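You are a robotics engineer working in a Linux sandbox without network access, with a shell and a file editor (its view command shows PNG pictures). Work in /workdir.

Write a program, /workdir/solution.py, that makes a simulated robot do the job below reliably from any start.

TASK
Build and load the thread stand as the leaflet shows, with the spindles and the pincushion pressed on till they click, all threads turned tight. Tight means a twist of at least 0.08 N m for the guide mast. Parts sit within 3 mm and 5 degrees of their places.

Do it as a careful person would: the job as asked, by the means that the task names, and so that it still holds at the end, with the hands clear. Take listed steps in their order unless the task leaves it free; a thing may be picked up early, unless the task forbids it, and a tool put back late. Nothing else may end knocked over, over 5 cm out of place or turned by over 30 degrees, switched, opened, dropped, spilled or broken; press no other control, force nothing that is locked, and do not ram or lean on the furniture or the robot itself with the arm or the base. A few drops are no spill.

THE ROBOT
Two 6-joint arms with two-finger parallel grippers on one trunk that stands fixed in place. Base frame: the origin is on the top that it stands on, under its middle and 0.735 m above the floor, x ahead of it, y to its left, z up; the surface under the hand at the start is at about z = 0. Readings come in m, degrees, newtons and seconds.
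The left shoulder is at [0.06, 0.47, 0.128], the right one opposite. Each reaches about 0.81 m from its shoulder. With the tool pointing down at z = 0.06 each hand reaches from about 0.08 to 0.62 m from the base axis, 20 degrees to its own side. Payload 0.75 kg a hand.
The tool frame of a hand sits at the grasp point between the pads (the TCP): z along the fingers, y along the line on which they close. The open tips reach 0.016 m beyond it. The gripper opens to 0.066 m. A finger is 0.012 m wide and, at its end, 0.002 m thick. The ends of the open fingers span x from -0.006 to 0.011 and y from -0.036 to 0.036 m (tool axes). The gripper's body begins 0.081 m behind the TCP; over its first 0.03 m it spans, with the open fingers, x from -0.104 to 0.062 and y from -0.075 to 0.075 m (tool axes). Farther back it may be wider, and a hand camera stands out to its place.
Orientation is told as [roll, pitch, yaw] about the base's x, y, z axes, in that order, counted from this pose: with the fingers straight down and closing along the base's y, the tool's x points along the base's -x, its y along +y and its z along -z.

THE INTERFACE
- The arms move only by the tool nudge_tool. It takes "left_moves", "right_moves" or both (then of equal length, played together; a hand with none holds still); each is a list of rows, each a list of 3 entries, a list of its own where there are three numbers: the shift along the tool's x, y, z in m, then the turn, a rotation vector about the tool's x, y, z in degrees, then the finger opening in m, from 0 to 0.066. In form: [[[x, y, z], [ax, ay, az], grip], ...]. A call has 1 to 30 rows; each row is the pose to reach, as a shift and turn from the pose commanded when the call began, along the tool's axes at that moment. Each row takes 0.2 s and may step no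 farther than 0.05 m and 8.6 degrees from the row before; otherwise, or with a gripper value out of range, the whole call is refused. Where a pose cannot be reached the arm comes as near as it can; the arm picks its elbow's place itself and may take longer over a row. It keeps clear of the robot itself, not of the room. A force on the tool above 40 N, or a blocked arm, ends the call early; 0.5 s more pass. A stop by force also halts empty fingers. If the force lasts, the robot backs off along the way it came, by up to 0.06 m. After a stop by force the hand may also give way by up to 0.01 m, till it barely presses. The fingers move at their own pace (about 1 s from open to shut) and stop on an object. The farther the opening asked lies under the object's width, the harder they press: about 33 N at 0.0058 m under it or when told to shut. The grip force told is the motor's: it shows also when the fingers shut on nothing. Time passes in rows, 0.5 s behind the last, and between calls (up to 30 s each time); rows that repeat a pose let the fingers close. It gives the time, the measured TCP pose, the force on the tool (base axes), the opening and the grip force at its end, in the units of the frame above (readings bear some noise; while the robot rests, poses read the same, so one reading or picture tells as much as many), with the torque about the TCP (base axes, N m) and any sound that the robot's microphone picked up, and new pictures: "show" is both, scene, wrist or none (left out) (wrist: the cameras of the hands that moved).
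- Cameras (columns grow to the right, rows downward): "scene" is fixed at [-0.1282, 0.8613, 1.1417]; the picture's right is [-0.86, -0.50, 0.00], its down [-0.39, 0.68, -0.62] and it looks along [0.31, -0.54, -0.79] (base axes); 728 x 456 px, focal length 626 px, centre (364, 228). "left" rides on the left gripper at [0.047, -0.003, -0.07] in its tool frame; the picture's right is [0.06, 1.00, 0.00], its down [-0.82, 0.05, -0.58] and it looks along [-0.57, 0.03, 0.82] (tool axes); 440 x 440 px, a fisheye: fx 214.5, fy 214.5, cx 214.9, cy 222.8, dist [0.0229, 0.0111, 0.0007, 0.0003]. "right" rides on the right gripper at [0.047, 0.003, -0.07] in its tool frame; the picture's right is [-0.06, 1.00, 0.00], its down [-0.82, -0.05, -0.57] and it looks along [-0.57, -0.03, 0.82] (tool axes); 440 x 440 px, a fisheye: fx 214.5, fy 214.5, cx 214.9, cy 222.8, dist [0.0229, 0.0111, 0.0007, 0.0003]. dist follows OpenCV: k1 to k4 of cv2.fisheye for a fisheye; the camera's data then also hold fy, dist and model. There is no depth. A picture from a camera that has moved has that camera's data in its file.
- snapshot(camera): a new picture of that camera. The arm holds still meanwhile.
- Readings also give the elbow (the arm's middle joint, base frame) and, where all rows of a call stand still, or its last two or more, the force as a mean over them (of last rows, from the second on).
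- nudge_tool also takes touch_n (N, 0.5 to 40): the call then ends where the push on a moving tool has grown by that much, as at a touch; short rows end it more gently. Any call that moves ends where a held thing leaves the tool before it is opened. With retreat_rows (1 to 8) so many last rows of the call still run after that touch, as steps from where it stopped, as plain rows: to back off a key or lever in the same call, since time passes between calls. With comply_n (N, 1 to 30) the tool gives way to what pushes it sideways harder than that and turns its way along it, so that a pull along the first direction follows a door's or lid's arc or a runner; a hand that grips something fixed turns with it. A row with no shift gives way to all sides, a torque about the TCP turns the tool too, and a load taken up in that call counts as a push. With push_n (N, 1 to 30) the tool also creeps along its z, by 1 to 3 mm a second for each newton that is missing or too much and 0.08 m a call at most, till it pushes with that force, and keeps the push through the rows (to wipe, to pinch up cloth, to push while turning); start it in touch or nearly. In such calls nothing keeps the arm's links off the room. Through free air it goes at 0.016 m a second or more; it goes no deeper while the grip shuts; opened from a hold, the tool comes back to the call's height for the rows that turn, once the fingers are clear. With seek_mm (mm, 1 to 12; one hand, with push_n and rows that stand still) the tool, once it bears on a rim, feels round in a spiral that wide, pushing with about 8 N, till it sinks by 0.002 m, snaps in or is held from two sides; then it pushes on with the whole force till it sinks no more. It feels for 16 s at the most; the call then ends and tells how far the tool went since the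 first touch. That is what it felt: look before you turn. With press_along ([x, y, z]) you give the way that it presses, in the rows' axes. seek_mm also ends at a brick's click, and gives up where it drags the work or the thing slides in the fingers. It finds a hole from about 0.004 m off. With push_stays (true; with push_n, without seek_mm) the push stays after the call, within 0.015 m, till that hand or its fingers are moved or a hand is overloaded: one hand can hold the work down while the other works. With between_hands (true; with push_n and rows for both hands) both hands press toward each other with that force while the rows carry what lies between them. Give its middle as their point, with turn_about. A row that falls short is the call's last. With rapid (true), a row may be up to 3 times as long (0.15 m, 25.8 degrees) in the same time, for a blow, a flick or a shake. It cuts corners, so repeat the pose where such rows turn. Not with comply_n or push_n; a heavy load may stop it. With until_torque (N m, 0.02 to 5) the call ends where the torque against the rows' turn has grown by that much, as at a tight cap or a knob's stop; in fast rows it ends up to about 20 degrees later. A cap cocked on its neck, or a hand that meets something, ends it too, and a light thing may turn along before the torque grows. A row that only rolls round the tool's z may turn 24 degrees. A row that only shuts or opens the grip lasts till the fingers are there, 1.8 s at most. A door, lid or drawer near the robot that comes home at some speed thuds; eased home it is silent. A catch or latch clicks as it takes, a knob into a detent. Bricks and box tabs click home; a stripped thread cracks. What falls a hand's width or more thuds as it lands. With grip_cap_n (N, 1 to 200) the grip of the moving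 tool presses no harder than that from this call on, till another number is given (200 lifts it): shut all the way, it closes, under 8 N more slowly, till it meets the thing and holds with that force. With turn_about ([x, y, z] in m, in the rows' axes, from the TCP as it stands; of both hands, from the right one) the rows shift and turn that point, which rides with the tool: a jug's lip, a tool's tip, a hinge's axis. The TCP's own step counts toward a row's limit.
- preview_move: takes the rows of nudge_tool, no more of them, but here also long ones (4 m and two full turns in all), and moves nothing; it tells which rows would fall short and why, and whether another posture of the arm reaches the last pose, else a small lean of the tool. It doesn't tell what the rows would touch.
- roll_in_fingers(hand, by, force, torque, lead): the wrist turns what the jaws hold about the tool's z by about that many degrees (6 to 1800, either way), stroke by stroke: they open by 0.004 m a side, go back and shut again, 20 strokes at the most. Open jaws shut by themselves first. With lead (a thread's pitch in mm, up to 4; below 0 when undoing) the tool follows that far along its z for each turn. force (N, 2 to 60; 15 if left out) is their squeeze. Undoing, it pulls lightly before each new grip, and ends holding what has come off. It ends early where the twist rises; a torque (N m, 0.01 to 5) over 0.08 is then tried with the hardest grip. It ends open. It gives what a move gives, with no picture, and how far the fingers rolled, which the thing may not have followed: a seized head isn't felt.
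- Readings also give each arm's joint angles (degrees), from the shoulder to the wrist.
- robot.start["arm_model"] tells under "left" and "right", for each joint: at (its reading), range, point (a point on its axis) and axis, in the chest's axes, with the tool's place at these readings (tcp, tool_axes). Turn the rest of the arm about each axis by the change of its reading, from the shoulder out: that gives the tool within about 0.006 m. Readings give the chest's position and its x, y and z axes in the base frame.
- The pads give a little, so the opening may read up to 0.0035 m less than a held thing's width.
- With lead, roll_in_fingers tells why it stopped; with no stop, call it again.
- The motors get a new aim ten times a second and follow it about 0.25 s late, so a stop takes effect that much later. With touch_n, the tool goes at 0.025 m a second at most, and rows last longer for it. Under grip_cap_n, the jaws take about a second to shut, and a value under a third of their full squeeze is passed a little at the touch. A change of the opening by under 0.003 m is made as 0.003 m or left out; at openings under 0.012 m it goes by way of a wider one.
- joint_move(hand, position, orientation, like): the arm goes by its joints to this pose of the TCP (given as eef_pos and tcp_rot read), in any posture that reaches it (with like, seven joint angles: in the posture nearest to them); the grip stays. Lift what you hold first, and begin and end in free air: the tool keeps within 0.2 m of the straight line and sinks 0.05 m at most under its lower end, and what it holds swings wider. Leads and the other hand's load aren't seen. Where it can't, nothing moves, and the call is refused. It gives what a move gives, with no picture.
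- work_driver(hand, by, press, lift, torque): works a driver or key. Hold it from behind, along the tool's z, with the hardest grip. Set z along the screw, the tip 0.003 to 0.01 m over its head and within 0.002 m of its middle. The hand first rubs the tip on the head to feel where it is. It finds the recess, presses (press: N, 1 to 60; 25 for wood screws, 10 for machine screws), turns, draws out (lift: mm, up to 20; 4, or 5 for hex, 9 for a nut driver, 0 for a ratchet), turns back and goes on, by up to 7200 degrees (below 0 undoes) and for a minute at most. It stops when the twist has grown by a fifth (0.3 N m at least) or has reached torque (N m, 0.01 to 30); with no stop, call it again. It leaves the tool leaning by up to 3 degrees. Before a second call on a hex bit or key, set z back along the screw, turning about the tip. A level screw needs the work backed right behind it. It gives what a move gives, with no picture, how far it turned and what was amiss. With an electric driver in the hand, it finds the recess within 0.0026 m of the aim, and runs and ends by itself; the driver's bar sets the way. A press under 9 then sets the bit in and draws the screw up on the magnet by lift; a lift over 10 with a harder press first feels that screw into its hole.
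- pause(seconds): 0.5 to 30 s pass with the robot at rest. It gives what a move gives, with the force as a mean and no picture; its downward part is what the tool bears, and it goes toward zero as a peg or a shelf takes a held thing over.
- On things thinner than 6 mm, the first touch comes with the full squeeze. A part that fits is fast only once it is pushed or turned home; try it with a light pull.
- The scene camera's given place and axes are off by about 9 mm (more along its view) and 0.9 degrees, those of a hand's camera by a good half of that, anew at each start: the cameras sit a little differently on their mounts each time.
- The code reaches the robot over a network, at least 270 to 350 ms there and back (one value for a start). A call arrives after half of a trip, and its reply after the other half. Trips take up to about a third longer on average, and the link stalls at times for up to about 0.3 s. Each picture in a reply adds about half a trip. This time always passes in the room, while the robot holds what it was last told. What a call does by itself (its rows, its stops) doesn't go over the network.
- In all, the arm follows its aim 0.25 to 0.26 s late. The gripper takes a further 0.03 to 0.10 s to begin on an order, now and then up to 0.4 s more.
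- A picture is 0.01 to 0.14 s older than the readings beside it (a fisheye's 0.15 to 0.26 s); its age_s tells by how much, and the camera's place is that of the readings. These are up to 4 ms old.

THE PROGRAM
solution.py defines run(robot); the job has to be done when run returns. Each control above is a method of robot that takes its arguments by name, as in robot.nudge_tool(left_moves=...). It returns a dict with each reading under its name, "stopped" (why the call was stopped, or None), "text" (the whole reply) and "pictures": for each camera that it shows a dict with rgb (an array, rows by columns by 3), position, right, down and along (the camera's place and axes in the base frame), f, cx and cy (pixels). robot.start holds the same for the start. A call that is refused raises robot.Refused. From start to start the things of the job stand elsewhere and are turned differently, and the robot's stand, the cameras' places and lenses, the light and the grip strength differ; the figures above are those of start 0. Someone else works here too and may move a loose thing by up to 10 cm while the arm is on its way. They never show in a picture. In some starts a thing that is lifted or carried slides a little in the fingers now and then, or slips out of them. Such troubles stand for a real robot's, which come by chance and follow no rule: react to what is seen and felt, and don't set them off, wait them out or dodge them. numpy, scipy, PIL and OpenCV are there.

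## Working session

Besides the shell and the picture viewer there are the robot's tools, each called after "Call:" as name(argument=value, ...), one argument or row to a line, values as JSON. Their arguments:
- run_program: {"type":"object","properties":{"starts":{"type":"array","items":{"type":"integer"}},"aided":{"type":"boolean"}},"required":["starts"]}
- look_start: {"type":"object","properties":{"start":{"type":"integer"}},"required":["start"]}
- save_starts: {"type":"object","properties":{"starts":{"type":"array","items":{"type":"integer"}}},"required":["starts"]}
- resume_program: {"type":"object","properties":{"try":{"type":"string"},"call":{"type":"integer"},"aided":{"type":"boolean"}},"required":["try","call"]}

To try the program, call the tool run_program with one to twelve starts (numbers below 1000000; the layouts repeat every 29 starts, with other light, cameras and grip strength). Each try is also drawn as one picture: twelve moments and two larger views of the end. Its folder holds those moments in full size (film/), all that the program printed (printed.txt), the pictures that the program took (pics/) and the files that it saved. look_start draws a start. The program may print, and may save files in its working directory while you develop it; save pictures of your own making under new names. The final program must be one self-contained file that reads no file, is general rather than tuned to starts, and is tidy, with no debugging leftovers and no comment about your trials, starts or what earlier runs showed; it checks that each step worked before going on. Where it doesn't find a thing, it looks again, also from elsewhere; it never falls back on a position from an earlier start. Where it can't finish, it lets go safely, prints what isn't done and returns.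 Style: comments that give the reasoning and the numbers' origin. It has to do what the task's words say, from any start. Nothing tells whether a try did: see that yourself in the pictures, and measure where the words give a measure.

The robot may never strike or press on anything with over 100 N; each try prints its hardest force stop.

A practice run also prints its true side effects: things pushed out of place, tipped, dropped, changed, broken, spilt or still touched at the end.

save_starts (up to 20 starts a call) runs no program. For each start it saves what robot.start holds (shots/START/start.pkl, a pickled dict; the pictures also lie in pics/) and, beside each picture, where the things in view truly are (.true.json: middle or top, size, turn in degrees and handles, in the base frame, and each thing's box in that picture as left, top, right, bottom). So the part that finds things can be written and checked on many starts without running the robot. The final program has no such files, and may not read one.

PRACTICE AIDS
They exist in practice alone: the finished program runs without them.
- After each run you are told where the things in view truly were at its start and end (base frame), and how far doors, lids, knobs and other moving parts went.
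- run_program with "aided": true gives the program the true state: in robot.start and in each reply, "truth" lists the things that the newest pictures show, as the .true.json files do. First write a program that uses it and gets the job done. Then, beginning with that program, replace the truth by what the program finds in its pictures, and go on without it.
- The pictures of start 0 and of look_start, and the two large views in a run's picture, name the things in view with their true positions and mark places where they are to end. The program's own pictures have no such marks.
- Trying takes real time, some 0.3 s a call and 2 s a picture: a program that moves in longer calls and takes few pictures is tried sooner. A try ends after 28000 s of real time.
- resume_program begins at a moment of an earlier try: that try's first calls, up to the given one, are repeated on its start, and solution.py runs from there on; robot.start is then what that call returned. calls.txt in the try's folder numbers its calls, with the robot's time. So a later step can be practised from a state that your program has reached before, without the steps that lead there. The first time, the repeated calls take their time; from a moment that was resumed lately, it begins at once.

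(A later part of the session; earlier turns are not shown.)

```bash
cd /workdir && cat src/p7_planning.py
```

```text
# ----------------------------------------------------------------------------
# Planning: which poses suit an arm, and how far the hand keeps from things.
# ----------------------------------------------------------------------------
HAND_BODY = np.vstack([solid.points(0.018) for solid in HAND.solids[:-1]])
# A finger's cross-section at some z: x from and to, y (outward from the pad's face) from and to.
FINGER_SECTIONS = np.array([(-72, -20, 20, 5, 29), (-55, -27, 29, 5, 29), (-40, -22, 24, 4, 26), (16, -3, 9, 0, 2)])
FINGER = MM * np.array([(x, y, z) for z in (16, 12, 7, 1, -6, -14, -23, -33, -44, -55, -68)
                        for section in [[np.interp(z, FINGER_SECTIONS[:, 0], c) for c in FINGER_SECTIONS.T[1:]]]
                        for x in np.linspace(*section[:2], 3 if z > 0 else 5) for y in section[2:]])
PAD = np.array([0.003, 0.0, 0.011])  # where the pads hold: in their middle, 5 mm from their ends
LOOSE_TOP = 0.095  # over the tallest loose part, a cone on the mat
NEAR = 0.04  # what is farther off than this is of no concern
Bulk = namedtuple("Bulk", "points margins")


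def bulk(opening=None, load=None):
    """Points on the hand, with its fingers if an opening is given, and on what it holds.
    Their margins allow for the gaps between them and for the errors of calibration."""
    parts = [(HAND_BODY, np.full(len(HAND_BODY), 0.008))]
    if opening is not None:
        parts += [((FINGER + opening / 2 * EY) * [1, side, 1], 0.002 + 0.04 * (0.016 - FINGER[:, 2])) for side in (1, -1)]
    if load is not None:
        parts += [(apply(load.in_hand, load.kind.points), np.full(len(load.kind.points), 0.003))]
    return Bulk(*map(np.concatenate, zip(*parts)))


def placed(tools, body):
    """The points of a bulk at each of these tool poses."""
    tools = np.asarray(tools)
    return body.points @ tools[:, :3, :3].transpose(0, 2, 1) + tools[:, None, :3, 3]


def lowest(tools, body):
    return placed(tools, body)[..., 2].min(1)


def clearance(scene, tools, body, things):
    """For each tool pose, how far the hand stays from the things and from the ground."""
    points = placed(tools, body)
    margins = np.broadcast_to(body.margins, points.shape[:2])
    # A fingertip may all but graze the ground or the plate, so a gap to them counts fourfold.
    level_margins = 2.2 * (margins - 0.002)
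    gaps = np.minimum(4 * (points[..., 2] - scene.ground(points) - level_margins), NEAR)
    for thing in things:
        corners = thing.points
        low, high = corners.min(0) - NEAR, corners.max(0) + NEAR
        near = points[..., 2] < high[2]
        near[near] = ((points[near] > low) & (points[near] < high)).all(1)
        local = apply(inverse(thing.pose), points[near])
        for solid in thing.kind.solids if len(local) else ():
            distance = solid.distance(local)
            gap = 4 * (distance - level_margins[near]) if solid is PLATE.solids[0] else distance - margins[near]
            gaps[near] = np.minimum(gaps[near], gap)
    return gaps.min(1)


# From the shoulder to the wrist. The stretched arm has 0.606 m, but the nearer it comes to that,
# the farther the play of its joints throws the tool.
FINE_SPAN, FULL_SPAN = 0.572, 0.59
# Farther back than this, the right upper arm meets the wall behind it.
SHOULDER_LIMIT = {"left": -35 * DEG, "right": -12 * DEG}


def strain(hand, tool, limit=FULL_SPAN):
    """How ill a pose suits the arm: 0 at best, about 1 near a limit, infinite beyond it."""
    span = norm(tool[:3, 3] - HAND_LENGTH * tool[:3, 2] - SHOULDER[hand])
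    if span > limit:
        return np.inf
    _, shoulder, _, roll, pitch, spin = joints_for(hand, tool) / DEG
    if shoulder * DEG < SHOULDER_LIMIT[hand] or not 22 < pitch < 119 or abs(spin) > 165 or abs(roll) > 100:
        return np.inf
    return ((max(0, span - 0.5) / 0.065) ** 2 + (max(0, 45 - pitch) / 25) ** 2 + (min(0, shoulder + 5) / 30) ** 2
            + 0.5 * (roll / 80) ** 2 + 0.3 * (spin / 165) ** 2)


def crowding(gap):
    """The cost of a clearance: 0 from 12 mm on, infinite under 0."""
    return np.where(gap < 0, np.inf, 2 * np.maximum(0, 1 - gap / 0.012) ** 2)


def holding(height, lean, pad=PAD):
    """The tool's pose in the frame of a part that it holds at this height and lean."""
    return pose(height * UP, tool_axes(0, lean)) @ pose(-pad)


def best_station(scene, hand, tools, opening, rise, things, thing=None, limit=FULL_SPAN):
    """Of these tool poses, the one that the hand can best come down to from rise m above,
    as (cost, index). Only the hand's body has to keep off the thing that it is about."""
    costs = np.array([strain(hand, tool, limit) if tool[2, 2] < -0.45 else np.inf for tool in tools])
    for index in np.flatnonzero(np.isfinite(costs)):
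        lean = angle_between(tools[index][:3, 2], -UP)
        costs[index] += 0.3 * strain(hand, shifted(tools[index], rise * UP)) + (lean / (50 * DEG)) ** 2
    gaps = np.full(len(tools), NEAR)
    for height in np.linspace(0, rise, int(rise / 0.035) + 2):
        live = np.flatnonzero(np.isfinite(costs) & (gaps >= 0))
        if len(live):
            raised = pose(height * UP) @ np.asarray(tools)[live]
            gaps[live] = np.minimum(gaps[live], clearance(scene, raised, bulk(opening), things))
            if thing is not None and height == 0:
                gaps[live] = np.minimum(gaps[live], clearance(scene, raised, bulk(), [thing]))
    costs += crowding(gaps)
    return costs.min(), int(costs.argmin())


def within_reach(hand, tool):
    """The pose, drawn toward the shoulder or pushed from it as far as the arm needs, or None."""
    outward = unit((tool[:3, 3] - SHOULDER[hand]) * [1, 1, 0])
    trials = (shifted(tool, shift * outward) for shift in sorted(np.linspace(-0.2, 0.2, 21), key=abs))
    return next((trial for trial in trials if strain(hand, trial) < np.inf), None)


def swing(hand, a, b):
    """Rows from a to b along which every joint turns evenly."""
    first, last = joints_for(hand, a), joints_for(hand, b)
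    rough = [forward(hand, q) for q in np.linspace(first, last, 9)]
    twists = np.array([to_twist(inverse(p) @ q) for p, q in zip(rough, rough[1:])])
    count = 8 * max(np.linalg.norm(twists[:, :3], axis=1).max() / ROW_SHIFT,
                    np.linalg.norm(twists[:, 3:], axis=1).max() / ROW_TURN)
    return [forward(hand, q) for q in np.linspace(first, last, int(count) + 2)[1:-1]] + [b]


def route(scene, arm, goal, things):
    """Rows to a pose in free air: up, across and down. They keep 0.03 m from all things where
    they can, as the arm cuts corners, and over the cones' height, as things may have been moved."""
    start, body = arm.tool, bulk(max(arm.grip, arm.width), arm.load)
    allowed = min(0.005, clearance(scene, [start, goal], body, things).min() - 0.002)

    def cost_of(path):
        gaps = clearance(scene, path, body, things)
        return 0.02 * len(path) + (np.maximum(0, 1 - gaps / 0.03) ** 2).sum() if gaps.min() >= allowed else np.inf

    def way_out(end, height, shifts):
        """The best straight way from an end of the route up to a height: (cost, its upper end)."""
        if end[2, 3] >= height and len(shifts) == 1:
            return 0.0, end
        tops = [within_reach(arm.hand, shifted(end, [*shift, max(0, height - end[2, 3])])) for shift in shifts]
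        return min(((cost_of(between(end, top, 0.02)), top) for top in tops if top is not None),
                   key=lambda option: option[0], default=(np.inf, None))

    best = (np.inf, None)
    slanted = [0.08 * about_z(angle)[:2, 0] for angle in DEG * np.arange(0, 360, 45)]
    for shifts in ([(0, 0)], slanted):
        for height in np.arange(min(start[2, 3], goal[2, 3]), 0.42, 0.035) if best[0] > 5 else ():
            (rising, up), (sinking, over) = way_out(start, height, shifts), way_out(goal, height, shifts)
            if rising + sinking < best[0]:
                across = swing(arm.hand, up, over)
                cost = rising + sinking + cost_of(across) + 0.3 * np.clip((LOOSE_TOP - lowest(across, body)) / 0.03, 0, 1).sum()
                if cost < best[0]:
                    best = cost, (between(start, up, 0.02, ROW_TURN) + [up] if up is not start else []) + across + (
                        [over] + between(over, goal, 0.015, ROW_TURN) if over is not goal else [])
    if best[1] is None:
        raise Trouble(f"the {arm.hand} hand has no free way")
    return best[1]


def viewpoint(scene, hand, point, earlier):
    """A pose from which the hand sees a point well and from elsewhere than the earlier views,
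    as (cost, pose). It stays over the cones' height."""
    tools = [pose(point, tool_axes(yaw, lean)) @ pose((aside, 0, -distance))
             for yaw in DEG * np.arange(0, 360, 20) for lean in DEG * np.array([-40, -20, 0, 20])
             for distance in (0.14, 0.2) for aside in (0.0, 0.07)]
    tools = [tool for tool in tools if strain(hand, tool) < np.inf]
    if not tools:
        return np.inf, None
    eyes = (tools @ scene.calibration.camera_in_tool(hand))[:, :3, 3]
    rays = np.linspace(point + 0.04 * unit(eyes - point), eyes, 30, axis=1)
    costs = (np.array([0.5 * strain(hand, tool) for tool in tools]) + 5 * np.linalg.norm(eyes - point, axis=1)
             + 3 * (1 - unit(eyes - point)[:, 2])
             + crowding(np.minimum(clearance(scene, tools, bulk(OPEN), scene.things) - 0.015,
                                   lowest(tools, bulk(OPEN)) - LOOSE_TOP)))
    for thing in scene.things:
        costs += thing.distance(rays).min(1) < 0.012
    for view in earlier:
        costs += 2 * np.maximum(0, 1 - np.linalg.norm(eyes - view.camera[:3, 3], axis=1) / 0.12)
    return costs.min(), tools[costs.argmin()]


def spun(kind, where):
    """The poses of a part that can't be told from this one."""
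    return where @ np.array([pose(rotation=about_z(angle)) for angle in DEG * np.arange(0, 360, 10 if kind.round else 180)])


def turned_like(kind, where, hold, tool):
    """The tool's pose at this hold on a part, spun round it to be most like another pose."""
    rest = where[:3, :3].T @ tool[:3, :3] @ hold[:3, :3].T
    angle = np.arctan2(rest[1, 0] - rest[0, 1], rest[0, 0] + rest[1, 1])
    return where @ pose(rotation=about_z(angle if kind.round else np.pi * round(angle / np.pi))) @ hold


PICK_GAP, RELEASE_GAP = 0.015, 0.009  # by how much the fingers open beyond a part's width
# where: the part's pose; rise: from how high it comes down; limit: of the arm's span there
Goal = namedtuple("Goal", "where rise limit")
Move = namedtuple("Move", "cost hand thing hold goal")
NO_MOVE = Move(np.inf, None, None, None, None)


def pick_rise(thing):
    return 0.053 if thing.kind is MAST else 0.075


def pick_opening(thing):
    across = thing.kind.width if thing.tilt < 50 * DEG else 2 * thing.kind.radius
    return min(OPEN, across + PICK_GAP)


def pick_station(scene, hand, thing, hold):
    tools = spun(thing.kind, thing.pose) @ hold
    cost, index = best_station(scene, hand, tools, pick_opening(thing), pick_rise(thing), scene.without(thing), thing)
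    return cost, tools[index]


def place_station(scene, hand, thing, hold, goal):
    tools = spun(thing.kind, goal.where) @ hold
    cost, index = best_station(scene, hand, tools, thing.kind.width + RELEASE_GAP, goal.rise,
                               scene.without(thing), limit=goal.limit)
    return cost, tools[index]


def holds_of(kind, leans):
    # A mast is screwed on by rolling the wrist, so it has to lie on the wrist's axis.
    return [(3.0 * (kind is MAST and lean != 0), holding(kind.grip, lean * DEG, PAD * [0, 1, 1] if kind is MAST else PAD))
            for lean in leans]


def best_move(scene, thing, goals, penalties=None):
    """The hand, the hold and the goal with which a part is best taken and put down."""
    picks, best = [], NO_MOVE
    leans = range(-50, 51, 10) if thing.tilt < 50 * DEG else range(-150, 151, 5)
    for hand, (cost, hold) in itertools.product(SIDE, holds_of(thing.kind, leans)):
        cost += pick_station(scene, hand, thing, hold)[0]
        picks += [(cost, hand, hold)] * bool(np.isfinite(cost))
    picks.sort(key=lambda pick: pick[0])
    for goal, penalty in zip(goals, penalties or [0] * len(goals)):
        for cost, hand, hold in picks:
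            if cost + penalty < best.cost - 0.3:
                cost += penalty + place_station(scene, hand, thing, hold, goal)[0]
                best = Move(cost, hand, thing, hold, goal) if cost < best.cost else best
    return best


def discomfort(hand, xy):
    """0 in the ring round a shoulder in which its hand works best, 1 at 0.07 m outside of it."""
    return (np.maximum(0, abs(np.linalg.norm(xy - SHOULDER[hand][:2], axis=-1) - 0.39) - 0.09) / 0.07) ** 2


def free_spots(scene, thing, tilt, hands, keep_out):
    """Level places with room round them that these hands reach, as goals and their penalties."""
    kind, others, found = thing.kind, scene.without(thing) + list(keep_out), []
    grid = np.mgrid[0.12:0.53:0.02, -0.44:0.58:0.02].reshape(2, -1).T
    grid = grid[sum(discomfort(hand, grid) for hand in hands) < 6]
    for yaw in DEG * np.arange(0, 360 if tilt else 1 if kind.round else 180, 30 if tilt else 15):
        rotation = about_z(yaw) @ about_y(tilt)
        outline = cv2.convexHull(np.float32((kind.points - kind.middle) @ rotation[:2].T))[:, 0]
        rim = np.vstack([np.linspace(a, b, int(norm(b - a) / 0.02) + 1, False) for a, b in zip(outline, np.roll(outline, 1, 0))])
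        points = np.dstack([grid[:, None] + rim + 0.008 * unit(rim), np.full((len(grid), len(rim)), 0.016)])
        floor = scene.ground(points)
        room = np.min([other.distance(points).min(1) for other in others], 0)
        costs = (sum(discomfort(hand, grid) for hand in hands) + 3 * np.maximum(0, 1 - room / 0.055) ** 2
                 + 1.5 * np.linalg.norm(grid - thing.middle[:2], axis=1) + (floor[:, 0] == 0) * (2 if kind is HOLDER else 0.3))
        usable = (np.ptp(floor, axis=1) == 0) & (room > 0.008) & (points[..., 0].min(1) > 0.06) & (abs(points[..., 1]).max(1) < 0.6)
        found += [(costs[i], grid[i], rotation) for i in np.flatnonzero(usable)]
    chosen = []
    for cost, xy, rotation in sorted(found, key=lambda spot: spot[0]):
        if len(chosen) < 16 and all(norm(xy - other) > 0.03 or other_rotation is not rotation for _, other, other_rotation in chosen):
            chosen.append((cost, xy, rotation))
    return [Goal(scene.rested(kind, xy, rotation), 0.06, FULL_SPAN) for _, xy, rotation in chosen], [cost for cost, _, _ in chosen]


# ----------------------------------------------------------------------------
# Where the base should stand. A mast can be screwed on only with the hand straight
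# down, and only the left hand reaches the rack, so both studs have to be near it.
# ----------------------------------------------------------------------------
MOUNTS = np.array([*STUDS, PEG, *HOLES, *PINS])
PLATE_RIM = Solid(PLATE_HALF / MM, 10, 10).points(0.02)
# What two hands can pinch to slide the base: a place on it, the pads' height and the width.
HANDLES = [(pin, 0.0105, 0.005) for pin in PINS[::2]] + [(stud, 0.0085, 0.006) for stud in STUDS] + [(PEG, 0.0085, 0.008)]
Slide = namedtuple("Slide", "path grips blockers")


def awkwardness(scene, where):
    """Under 1 where the whole job can be done with the base at this pose."""
    reach = np.linalg.norm(apply(where, MOUNTS)[:, :2] - SHOULDER["left"][:2], axis=1)
    inset = (MAT_HALF - abs(apply(inverse(scene.mat) @ where, MOUNTS)[:, :2])).min()
    room = min(thing.distance(apply(where, PLATE_RIM)).min() for thing in scene.all(RACK) + scene.all(EASEL))
    return ((max(0, reach[:2].max() - 0.49) / 0.025) ** 2 + (max(0, reach.max() - 0.52) / 0.04) ** 2
            + (max(0, 0.29 - reach.min()) / 0.05) ** 2 + (max(0, 0.006 - inset) / 0.008) ** 2
            + (max(0, 0.05 - room) / 0.03) ** 2)


def plate_path(start, end, count):
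    turned = wrap(yaw_of(end) - yaw_of(start))
    return [flat_pose(*(start[:2, 3] + part * (end[:2, 3] - start[:2, 3])), yaw_of(start) + part * turned, MAT_TOP)
            for part in np.linspace(0, 1, count)]


def in_the_way(scene, path):
    """The things that the base would touch along a path, or stand too near to at its end."""
    found, back = [], np.array([inverse(where) for where in path])
    for thing in scene.things:
        if thing.kind is not PLATE and thing.carrier is None and norm(thing.middle - path[0][:3, 3]) < 0.7:
            points = thing.points
            points = points[points[:, 2] < 0.06][::2]
            local = np.einsum("pij,nj->pni", back[:, :2, :3], points) + back[:, None, :2, 3]
            gaps = np.linalg.norm(np.maximum(abs(local) - PLATE_HALF, 0), axis=-1).min(1)
            if gaps.min() < min(0.012, gaps[0] - 0.002) or gaps[-1] < 0.025:
                found.append(thing)
    return found


def best_slide(scene):
    """The slide that brings the base to a good place with the least turning and clearing."""
    start, options = scene.plate.pose, []
    for x, y, yaw in itertools.product(np.arange(0.24, 0.42, 0.012), np.arange(0.0, 0.32, 0.016), DEG * np.arange(0, 360, 15)):
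        end, turned = flat_pose(x, y, yaw, MAT_TOP), abs(wrap(yaw - yaw_of(start)))
        if turned < 110 * DEG and np.linalg.norm(apply(end, STUDS)[:, :2] - SHOULDER["left"][:2], axis=1).max() < 0.56:
            options.append((4 * awkwardness(scene, end) + 1.5 * turned + 5 * norm(end[:3, 3] - start[:3, 3]), end))
    ranked = []
    for cost, end in sorted(options, key=lambda option: option[0])[:300]:
        path = plate_path(start, end, 7)
        blockers = in_the_way(scene, path)
        if not any(thing.kind in (RACK, EASEL, POST) for thing in blockers):
            ranked.append((cost + sum(1.0 if thing.kind.round else 1.5 for thing in blockers), path, blockers))
    best = (np.inf, None)
    for cost, path, blockers in sorted(ranked, key=lambda option: option[0])[:40]:
        if cost < best[0] - 1.5:
            effort, grips = best_grips(scene, path, scene.without(*blockers))
            best = (cost + effort, Slide(path, grips, blockers)) if cost + effort < best[0] else best
    if best[1] is None:
        raise Trouble("the base can't be slid to where the left hand reaches both studs")
    return best[1]


def best_grips(scene, path, things):
    """For each hand a handle's width and the tool's pose in the plate's frame, such that both
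    can follow the path; with the cost of that."""
    taken = [thing.seat[:2, 3] for thing in things if thing.carrier is scene.plate]
    riding = [thing for thing in things if scene.plate in (thing, thing.carrier)]
    standing, choices = [thing for thing in things if thing not in riding], {}
    for hand in SIDE:
        choices[hand] = []
        for place, height, width in HANDLES:
            if all(norm(place[:2] - xy) > 0.01 for xy in taken):
                holds = [pose(place, about_z(spin)) @ holding(height, lean) for spin in DEG * np.arange(0, 360, 30)
                         for lean in DEG * np.array([-15, 0, 15, 30])]
                costs = np.array([max(strain(hand, where @ hold) for where in path[::3]) + 1 + hold[2, 2] for hold in holds])
                for index in np.argsort(costs)[:6]:
                    if np.isfinite(costs[index]):
                        tools, body = [where @ holds[index] for where in path], bulk(width + PICK_GAP)
                        gap = min(clearance(scene, tools, body, standing).min(), 0.006 + clearance(scene, tools[:1], body, riding)[0])
                        hover = max(strain(hand, shifted(tool, 0.06 * UP)) for tool in tools[::6])
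                        choices[hand].append((costs[index] + crowding(gap) + 0.2 * hover, width, holds[index]))
    best = (np.inf, None)
    for left, right in itertools.product(choices["left"], choices["right"]):
        if left[0] + right[0] < best[0] and hands_apart([where @ left[2] for where in path[::3]], [where @ right[2] for where in path[::3]]):
            best = left[0] + right[0], {"left": left[1:], "right": right[1:]}
    return best


def hands_apart(lefts, rights):
    """The robot stops its hands about 0.15 m apart, and the arms must not cross."""
    for left, right in zip(lefts, rights):
        wrists = apply(left, -HAND_LENGTH * UP) - apply(right, -HAND_LENGTH * UP)
        if (norm(left[:3, 3] - right[:3, 3]) < 0.165 or norm(wrists) < 0.21 or wrists[1] < 0.08
                or Thing(HAND, right).distance(apply(left, HAND_BODY)).min() < 0.045):
            return False
    return True
```

```bash
cd /workdir && cat src/p8_handling.py
```

```text
# ----------------------------------------------------------------------------
# Looking round, taking parts and putting them down.
# ----------------------------------------------------------------------------
# For the left hand, and mirrored for the right: x, y, z in m, yaw and lean in degrees. The
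# first looks lie over all that can stand on the table; the resting hand is out of the other's way.
FIRST_LOOK = (0.27, 0.20, 0.22, 0, 25)
SURVEY = [(0.30, 0.10, 0.22, -40, 0), (0.22, 0.10, 0.21, -70, -10), (0.37, 0.12, 0.21, -15, 10),
          (0.38, 0.30, 0.22, 10, 5), (0.43, 0.43, 0.22, 20, 10), (0.28, 0.36, 0.23, -50, -15)]
REST = (0.34, 0.36, 0.26, 0, 0)
# Where to look, one after the other, for a part that the first looks don't show.
SEARCH_POINTS = [np.array([x, y, 0.02]) for x in (0.2, 0.39, 0.58) for y in (-0.45, -0.25, -0.05, 0.15, 0.33, 0.5)]
# The coloured parts come first, as they can then be left out when the pale ones are sought.
PARTS = {RACK: 1, BAR: 1, CONES[0]: 1, CONES[2]: 1, CUSHION: 1, CONES[1]: 1, BOBBINS[0]: 1, BOBBINS[2]: 1,
         BOBBINS[1]: 1, HOLDER: 3, MAST: 2, SPINDLE: 3}
GRIP_FORCE = 200  # no cap


def posture(hand, x, y, z, yaw, lean):
    return pose((x, SIDE[hand] * y, z), tool_axes(SIDE[hand] * yaw * DEG, lean * DEG))


class Handler(Rig):
    def __init__(self, robot):
        super().__init__(robot)
        self.scene = Scene(self.calibration)
        self.racked = list(RACK_SLOTS)

    # Moving.

    def other(self, arm):
        return self.arms["left" if arm.hand == "right" else "right"]

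    def check(self, arm, stopped=None):
        """Raise if the last move was stopped, or if the load is no longer between the fingers."""
        if arm.load is not None and arm.width < 0.4 * arm.load.kind.width:
            name, arm.load = arm.load.kind.name, None
            raise Trouble(f"the {name} slipped out of the {arm.hand} hand")
        if stopped:
            raise Trouble(f"the {arm.hand} hand was stopped: {stopped}")

    def travel(self, arm, goal):
        things = self.scene.things + [Thing(HAND, self.other(arm).tool)]
        self.check(arm, arm.follow(route(self.scene, arm, goal, things) + [goal]))

    def move(self, arm, goal, step):
        self.check(arm, arm.line(goal, step))

    def rest(self, arm):
        goal = posture(arm.hand, *REST)
        if norm(arm.miss(goal)) > 0.04:
            self.travel(arm, goal)

    def use(self, hand):
        self.rest(self.other(self.arms[hand]))
        return self.arms[hand]

    # Looking.

    def learn(self, view, names=("mat", "plate")):
        """Let a view improve the calibration; tells whether it shows the plate where it is taken to be."""
        loads = [Thing(arm.load.kind, arm.tool @ arm.load.in_hand) for arm in self.arms.values() if arm.load]
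        self.calibration.locate(view)
        clear = masked(view, loads + [thing for thing in self.scene.things if thing.kind not in (PLATE, POST)])
        found = self.calibration.learn(clear, names)
        if not found.any() and len(names) > 1:
            self.calibration.learn(clear, ["mat"])
        view.jitter = clear.jitter
        self.calibration.locate(view)
        self.scene.update()
        return found[-1] > 25

    def see(self, arm):
        view = self.look(arm.hand)
        view.shows_plate = self.learn(view)
        return view

    def see_point(self, point, earlier=()):
        """A view of a point by the empty hand that is best placed for it, or None."""
        options = [(*viewpoint(self.scene, hand, point, earlier), hand) for hand, arm in self.arms.items() if not arm.load]
        cost, tool, hand = min(options, key=lambda option: option[0] + 2 * norm(self.arms[option[2]].tool[:3, 3] - point))
        if not np.isfinite(cost):
            return None
        arm = self.use(hand)
        arm.grip = OPEN
        self.travel(arm, tool)
        return self.see(arm)

    def survey(self):
        """Calibrate both arms, and find the mat, the base and the easel."""
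        views = []
        self.move(self.arms["right"], posture("right", *REST), 0.04)
        for hand, arm in self.arms.items():
            for yaw in (0, -25, 25):  # the fingers have to stand out against what lies behind them
                self.move(arm, posture(hand, *FIRST_LOOK) @ pose(rotation=about_z(yaw * DEG)), 0.04)
                fingers = []
                for opening in (0.025, 0.045, OPEN):
                    arm.set_grip(opening)
                    fingers.append(self.look(hand))
                if self.calibration.learn_mount(fingers):
                    break
            views.append(fingers[-1])
            for numbers in SURVEY:
                self.move(arm, posture(hand, *numbers), 0.04)
                views.append(self.look(hand))
            self.move(arm, posture(hand, *REST), 0.04)
        self.orient(views)
        return views

    def orient(self, views):
        guess = best_rectangle(from_above(views, MAT_TOP, darkness)[0], MAT_HALF, 0.05, DEG * np.arange(-99, -80, 3))
        self.calibration.doubt("mat", 0.02, 0.03, guess)
        if sum(self.learn(view, ["mat"]) for view in views) < len(views) / 2:
            raise Trouble("the mat isn't found")
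        # The mat is grey, so it tells each camera's colour cast.
        grid = apply(self.scene.mat, np.mgrid[-1:1:20j, -1:1:20j, 0:1].reshape(3, -1).T * np.r_[MAT_HALF, 0])
        for view in views:
            self.calibration.locate(view)
        for hand, white in self.white.items():
            greys = np.vstack([view.colours(view.pixels(grid))[view.shows(view.pixels(grid))] for view in views if view.hand == hand])
            white[:] = np.median(greys / (greys.mean(1, keepdims=True) + 1e-3), 0)
        self.scene.things += [Thing(EASEL, easel_pose(views, self.scene.mat)), self.scene.plate]
        self.find_plate(views)

    def find_plate(self, views):
        self.scene.find_plate(views)
        self.scene.update()
        if sum(self.learn(view) for view in views) < 2:
            raise Trouble("the base isn't found")
        for view in views:
            self.calibration.locate(view)

    def missing(self, kind):
        return PARTS[kind] - len(self.scene.all(kind)) - sum(bool(arm.load and arm.load.kind is kind) for arm in self.arms.values())

    def take_stock(self, views):
        """Enter the missing parts that the views show; gives places where others may be."""
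        hints = []
        for kind in PARTS:
            for merit, where in self.scene.find(kind, views, self.missing(kind)) if self.missing(kind) > 0 else ():
                thing = Thing(kind, where)
                self.note("found", kind.name, thing.middle / MM, "tilt %.0f merit %.2f" % (thing.tilt / DEG, merit))
                if merit < SURE:
                    hints += [thing.middle] * bool(merit > 0.6 * SURE)
                    continue
                self.scene.things.append(thing)
                for post_kind, x in self.racked if kind is RACK else ():
                    self.scene.things.append(Thing(post_kind, None))
                    self.scene.things[-1].carrier, self.scene.things[-1].seat = thing, pose((x, 0, RACK_FLOOR))
                self.scene.update()
        return hints

    def search(self, views=(), near=None):
        """Look round till all parts are known: first near where one was lost, then at what
        might be one, then all over the table, where the least has been seen first."""
        views, points, tried = list(views), list(SEARCH_POINTS), []
        hints = self.take_stock(views) if views else [near * [1, 1, 0] + 0.02 * UP] * (near is not None)
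        while any(self.missing(kind) > 0 for kind in PARTS) and points:
            hints = [hint for hint in hints if sum(norm(hint - other) < 0.03 for other in tried) < 1]
            if near is None:
                points.sort(key=lambda point: -min([norm((view.camera[:3, 3] - point)[:2]) for view in views], default=0) - point[0] - self.search_bias(point))
            else:
                points.sort(key=lambda point: norm(point - near))
            tried.append(hints[0] if hints and len(tried) < 2 * (len(SEARCH_POINTS) - len(points)) + 3 else points.pop(0))
            view = self.see_point(tried[-1], views)
            if view is not None:
                views.append(view)
                hints = self.take_stock(views)

    def search_bias(self, point):
        """The parts of a kind lie together: the pale ones to the left, the coloured to the right."""
        return 0.5 * any(self.missing(kind) > 0 and (point[1] > 0.1) == (kind in (HOLDER, BAR, RACK)) for kind in PARTS)

    def sight(self, arm, thing, views):
        """Look at a loose part from where the hand is and correct its pose; raise if it is gone."""
        views.append(self.see(arm))
        anchor = thing.carrier or thing
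        near = views_of(anchor.middle if anchor is thing else thing.middle, views, self.scene.without(thing, anchor))
        if anchor is not thing:
            near = [masked(view, [post for post in self.scene.things if post.carrier is anchor]) for view in views]
        tilt = 0.5 * DEG if anchor.tilt < 3 * DEG else 4 * DEG
        where, merit = fit_pose(anchor.kind, near, anchor.pose, 0.003, 0.0007 + 0.02 * tilt, tilt, 0 if anchor.kind.round else 1.5 * DEG)
        if merit < 0.8:
            merit, where = max((merit + 0.03, where), self.scene.identify(anchor.kind, near, anchor.middle[:2], 0.005, yaw_of(anchor.pose)),
                               key=lambda entry: entry[0])
        self.note("sight", anchor.kind.name, (apply(where, anchor.kind.middle) - anchor.middle) / MM, "tilt %.0f merit %.2f" % (angle_between(where[:3, 2], UP) / DEG, merit))
        if merit < SURE:
            self.scene.forget(anchor)
            raise Trouble(f"the {anchor.kind.name} is no longer where it was")
        anchor.pose = where
        self.scene.update()

    def sight_load(self, arm, view, slack=1.0):
        """Correct the pose of a part in the hand. The pads fix where it is between them, but it
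        can shift along them and swing about the line on which they close."""
        load, pad = arm.load, pose(PAD)
        spread = np.r_[slack * 0.002, 0.0004, slack * 0.002, 0.7 * DEG, slack * 3 * DEG, 0 if load.kind.round else 0.7 * DEG]
        camera = inverse(self.calibration.camera_in_tool(arm.hand))

        def in_hand(z):
            return pad @ from_twist(spread * z) @ inverse(pad) @ load.in_hand

        fit = fit_outlines([(view, load.kind.outline)], lambda z: [camera @ in_hand(z)], 6)
        self.note("in hand", load.kind.name, spread * fit.z * [1e3, 1e3, 1e3, 57, 57, 57], fit.found, fit.seen)
        if DEBUG: DEBUG("picture", view, view.tool @ in_hand(fit.z), load.kind)
        if fit.found[0] > 0.45 * fit.seen[0]:
            load.in_hand = in_hand(fit.z)
        elif slack < 3:
            self.sight_load(arm, view, 3.0)

    # Taking and putting down.

    def pick(self, move):
        arm, thing, kind, views = self.use(move.hand), move.thing, move.thing.kind, []
        tool = pick_station(self.scene, arm.hand, thing, move.hold)[1]
        arm.grip, rise, planned = pick_opening(thing), pick_rise(thing), tool
        self.travel(arm, shifted(tool, rise * UP))
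        for height, step in ((0.022, 0.009), (0.0, 0.004)):
            self.sight(arm, thing, views)
            tool = turned_like(kind, thing.pose, move.hold, tool)
            if norm(tool[:3, 3] - planned[:3, 3]) > 0.012 or norm(to_twist(inverse(tool) @ planned)[3:]) > 12 * DEG:
                self.move(arm, shifted(planned, rise * UP), 0.012)
                raise Trouble(f"the {kind.name} lies otherwise than it seemed")
            self.move(arm, shifted(tool, height * UP), step)
        miss = arm.miss(tool, PAD)
        if norm(miss[:2]) > 0.0025 or miss[2] < -0.0015:
            self.move(arm, tool, 0.004)
        self.note("pick", kind.name, arm.hand, miss / MM, arm.miss(tool, PAD) / MM, "lean %.0f" % (angle_between(tool[:3, 2], -UP) / DEG))
        if norm(arm.miss(tool, PAD)) < 0.005:
            self.close(arm)
        if not -0.0035 < arm.width - kind.width < 0.004:
            width = arm.width
            self.let_go(arm, pick_opening(thing), rise)
            raise Trouble(f"the fingers met {width / MM:.0f} mm instead of the {kind.name}")
        # The pads have drawn the part to their middle and its axis into their plane.
        in_hand = inverse(arm.tool) @ thing.pose
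        grip = apply(in_hand, apply(move.hold, PAD) * UP)
        rotation = turn_onto(in_hand[:3, 2], in_hand[:3, 2] * [1, 0, 1]) @ in_hand[:3, :3]
        if not kind.round:
            rotation = turn_onto(rotation[:, 1], np.sign(rotation[1, 1]) * EY) @ rotation
        thing.in_hand = pose(grip * [1, 0, 1], rotation) @ pose(-apply(move.hold, PAD) * UP)
        if thing.carrier is not None and thing.carrier.kind is RACK:
            self.racked.remove((kind, thing.seat[0, 3]))
        thing.carrier, arm.load = None, thing
        self.scene.forget(thing)
        self.move(arm, shifted(arm.tool, rise * UP), 0.008)
        self.sight_load(arm, self.see(arm))
        return arm

    def close(self, arm):
        arm.set_grip(0)

    def let_go(self, arm, opening, rise):
        """Open the fingers where they are and draw the hand up."""
        arm.relax()
        arm.set_grip(opening)
        thing, arm.load = arm.load, None
        if thing is not None:
            thing.pose = arm.tool @ thing.in_hand
            self.scene.things.append(thing)
        self.move(arm, shifted(arm.tool, rise * UP), 0.008)

    def carry(self, arm, goal):
        """Bring the load over its goal; gives the tool's pose at the goal."""
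        cost, tool = place_station(self.scene, arm.hand, arm.load, inverse(arm.load.in_hand), goal)
        if not np.isfinite(cost):
            raise Trouble(f"the {arm.load.kind.name} is held so that it can't be put in its place")
        self.travel(arm, shifted(tool, goal.rise * UP))
        return tool

    def put_down(self, arm, goal):
        thing = arm.load
        tool = self.carry(arm, goal)
        for height, step in ((0.015, 0.009), (-0.0015, 0.003)):
            self.sight_load(arm, self.see(arm))
            where = self.scene.rested(thing.kind, apply(goal.where, thing.kind.middle)[:2], goal.where[:3, :3])
            tool = turned_like(thing.kind, where, inverse(thing.in_hand), tool)
            self.move(arm, shifted(tool, height * UP), step)
        self.note("put down", thing.kind.name, arm.miss(tool) / MM)
        self.let_go(arm, pick_opening(thing), goal.rise)
        thing.pose = self.scene.rested(thing.kind, thing.middle[:2], goal.where[:3, :3])
        self.sight(arm, thing, [])

    def set_aside(self, thing, hand, keep_out=()):
        """Put a part upright, or nearer to that, where this hand can take it well."""
        # One that is upside down is first let go a little short of lying on its side.
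        move = NO_MOVE
        for tilt in [0.0] * (thing.tilt < 135 * DEG) + [rest + 17 * DEG for rest in thing.kind.rests[:1] if thing.tilt > 50 * DEG]:
            for hands in ({hand}, set(SIDE)) if move is NO_MOVE else ():
                if move.cost > 5:
                    spots = free_spots(self.scene, thing, tilt, hands, keep_out)
                    move = min(move, best_move(self.scene, thing, *spots), key=lambda move: move.cost)
        if move is NO_MOVE:
            raise Trouble(f"no hand can move the {thing.kind.name}")
        self.note("aside", thing.kind.name, move.hand, thing.middle / MM, move.goal.where[:3, 3] / MM, "%.1f" % move.cost)
        self.put_down(self.pick(move), move.goal)

    def note(self, *words):
        self.robot.note(*words)
```

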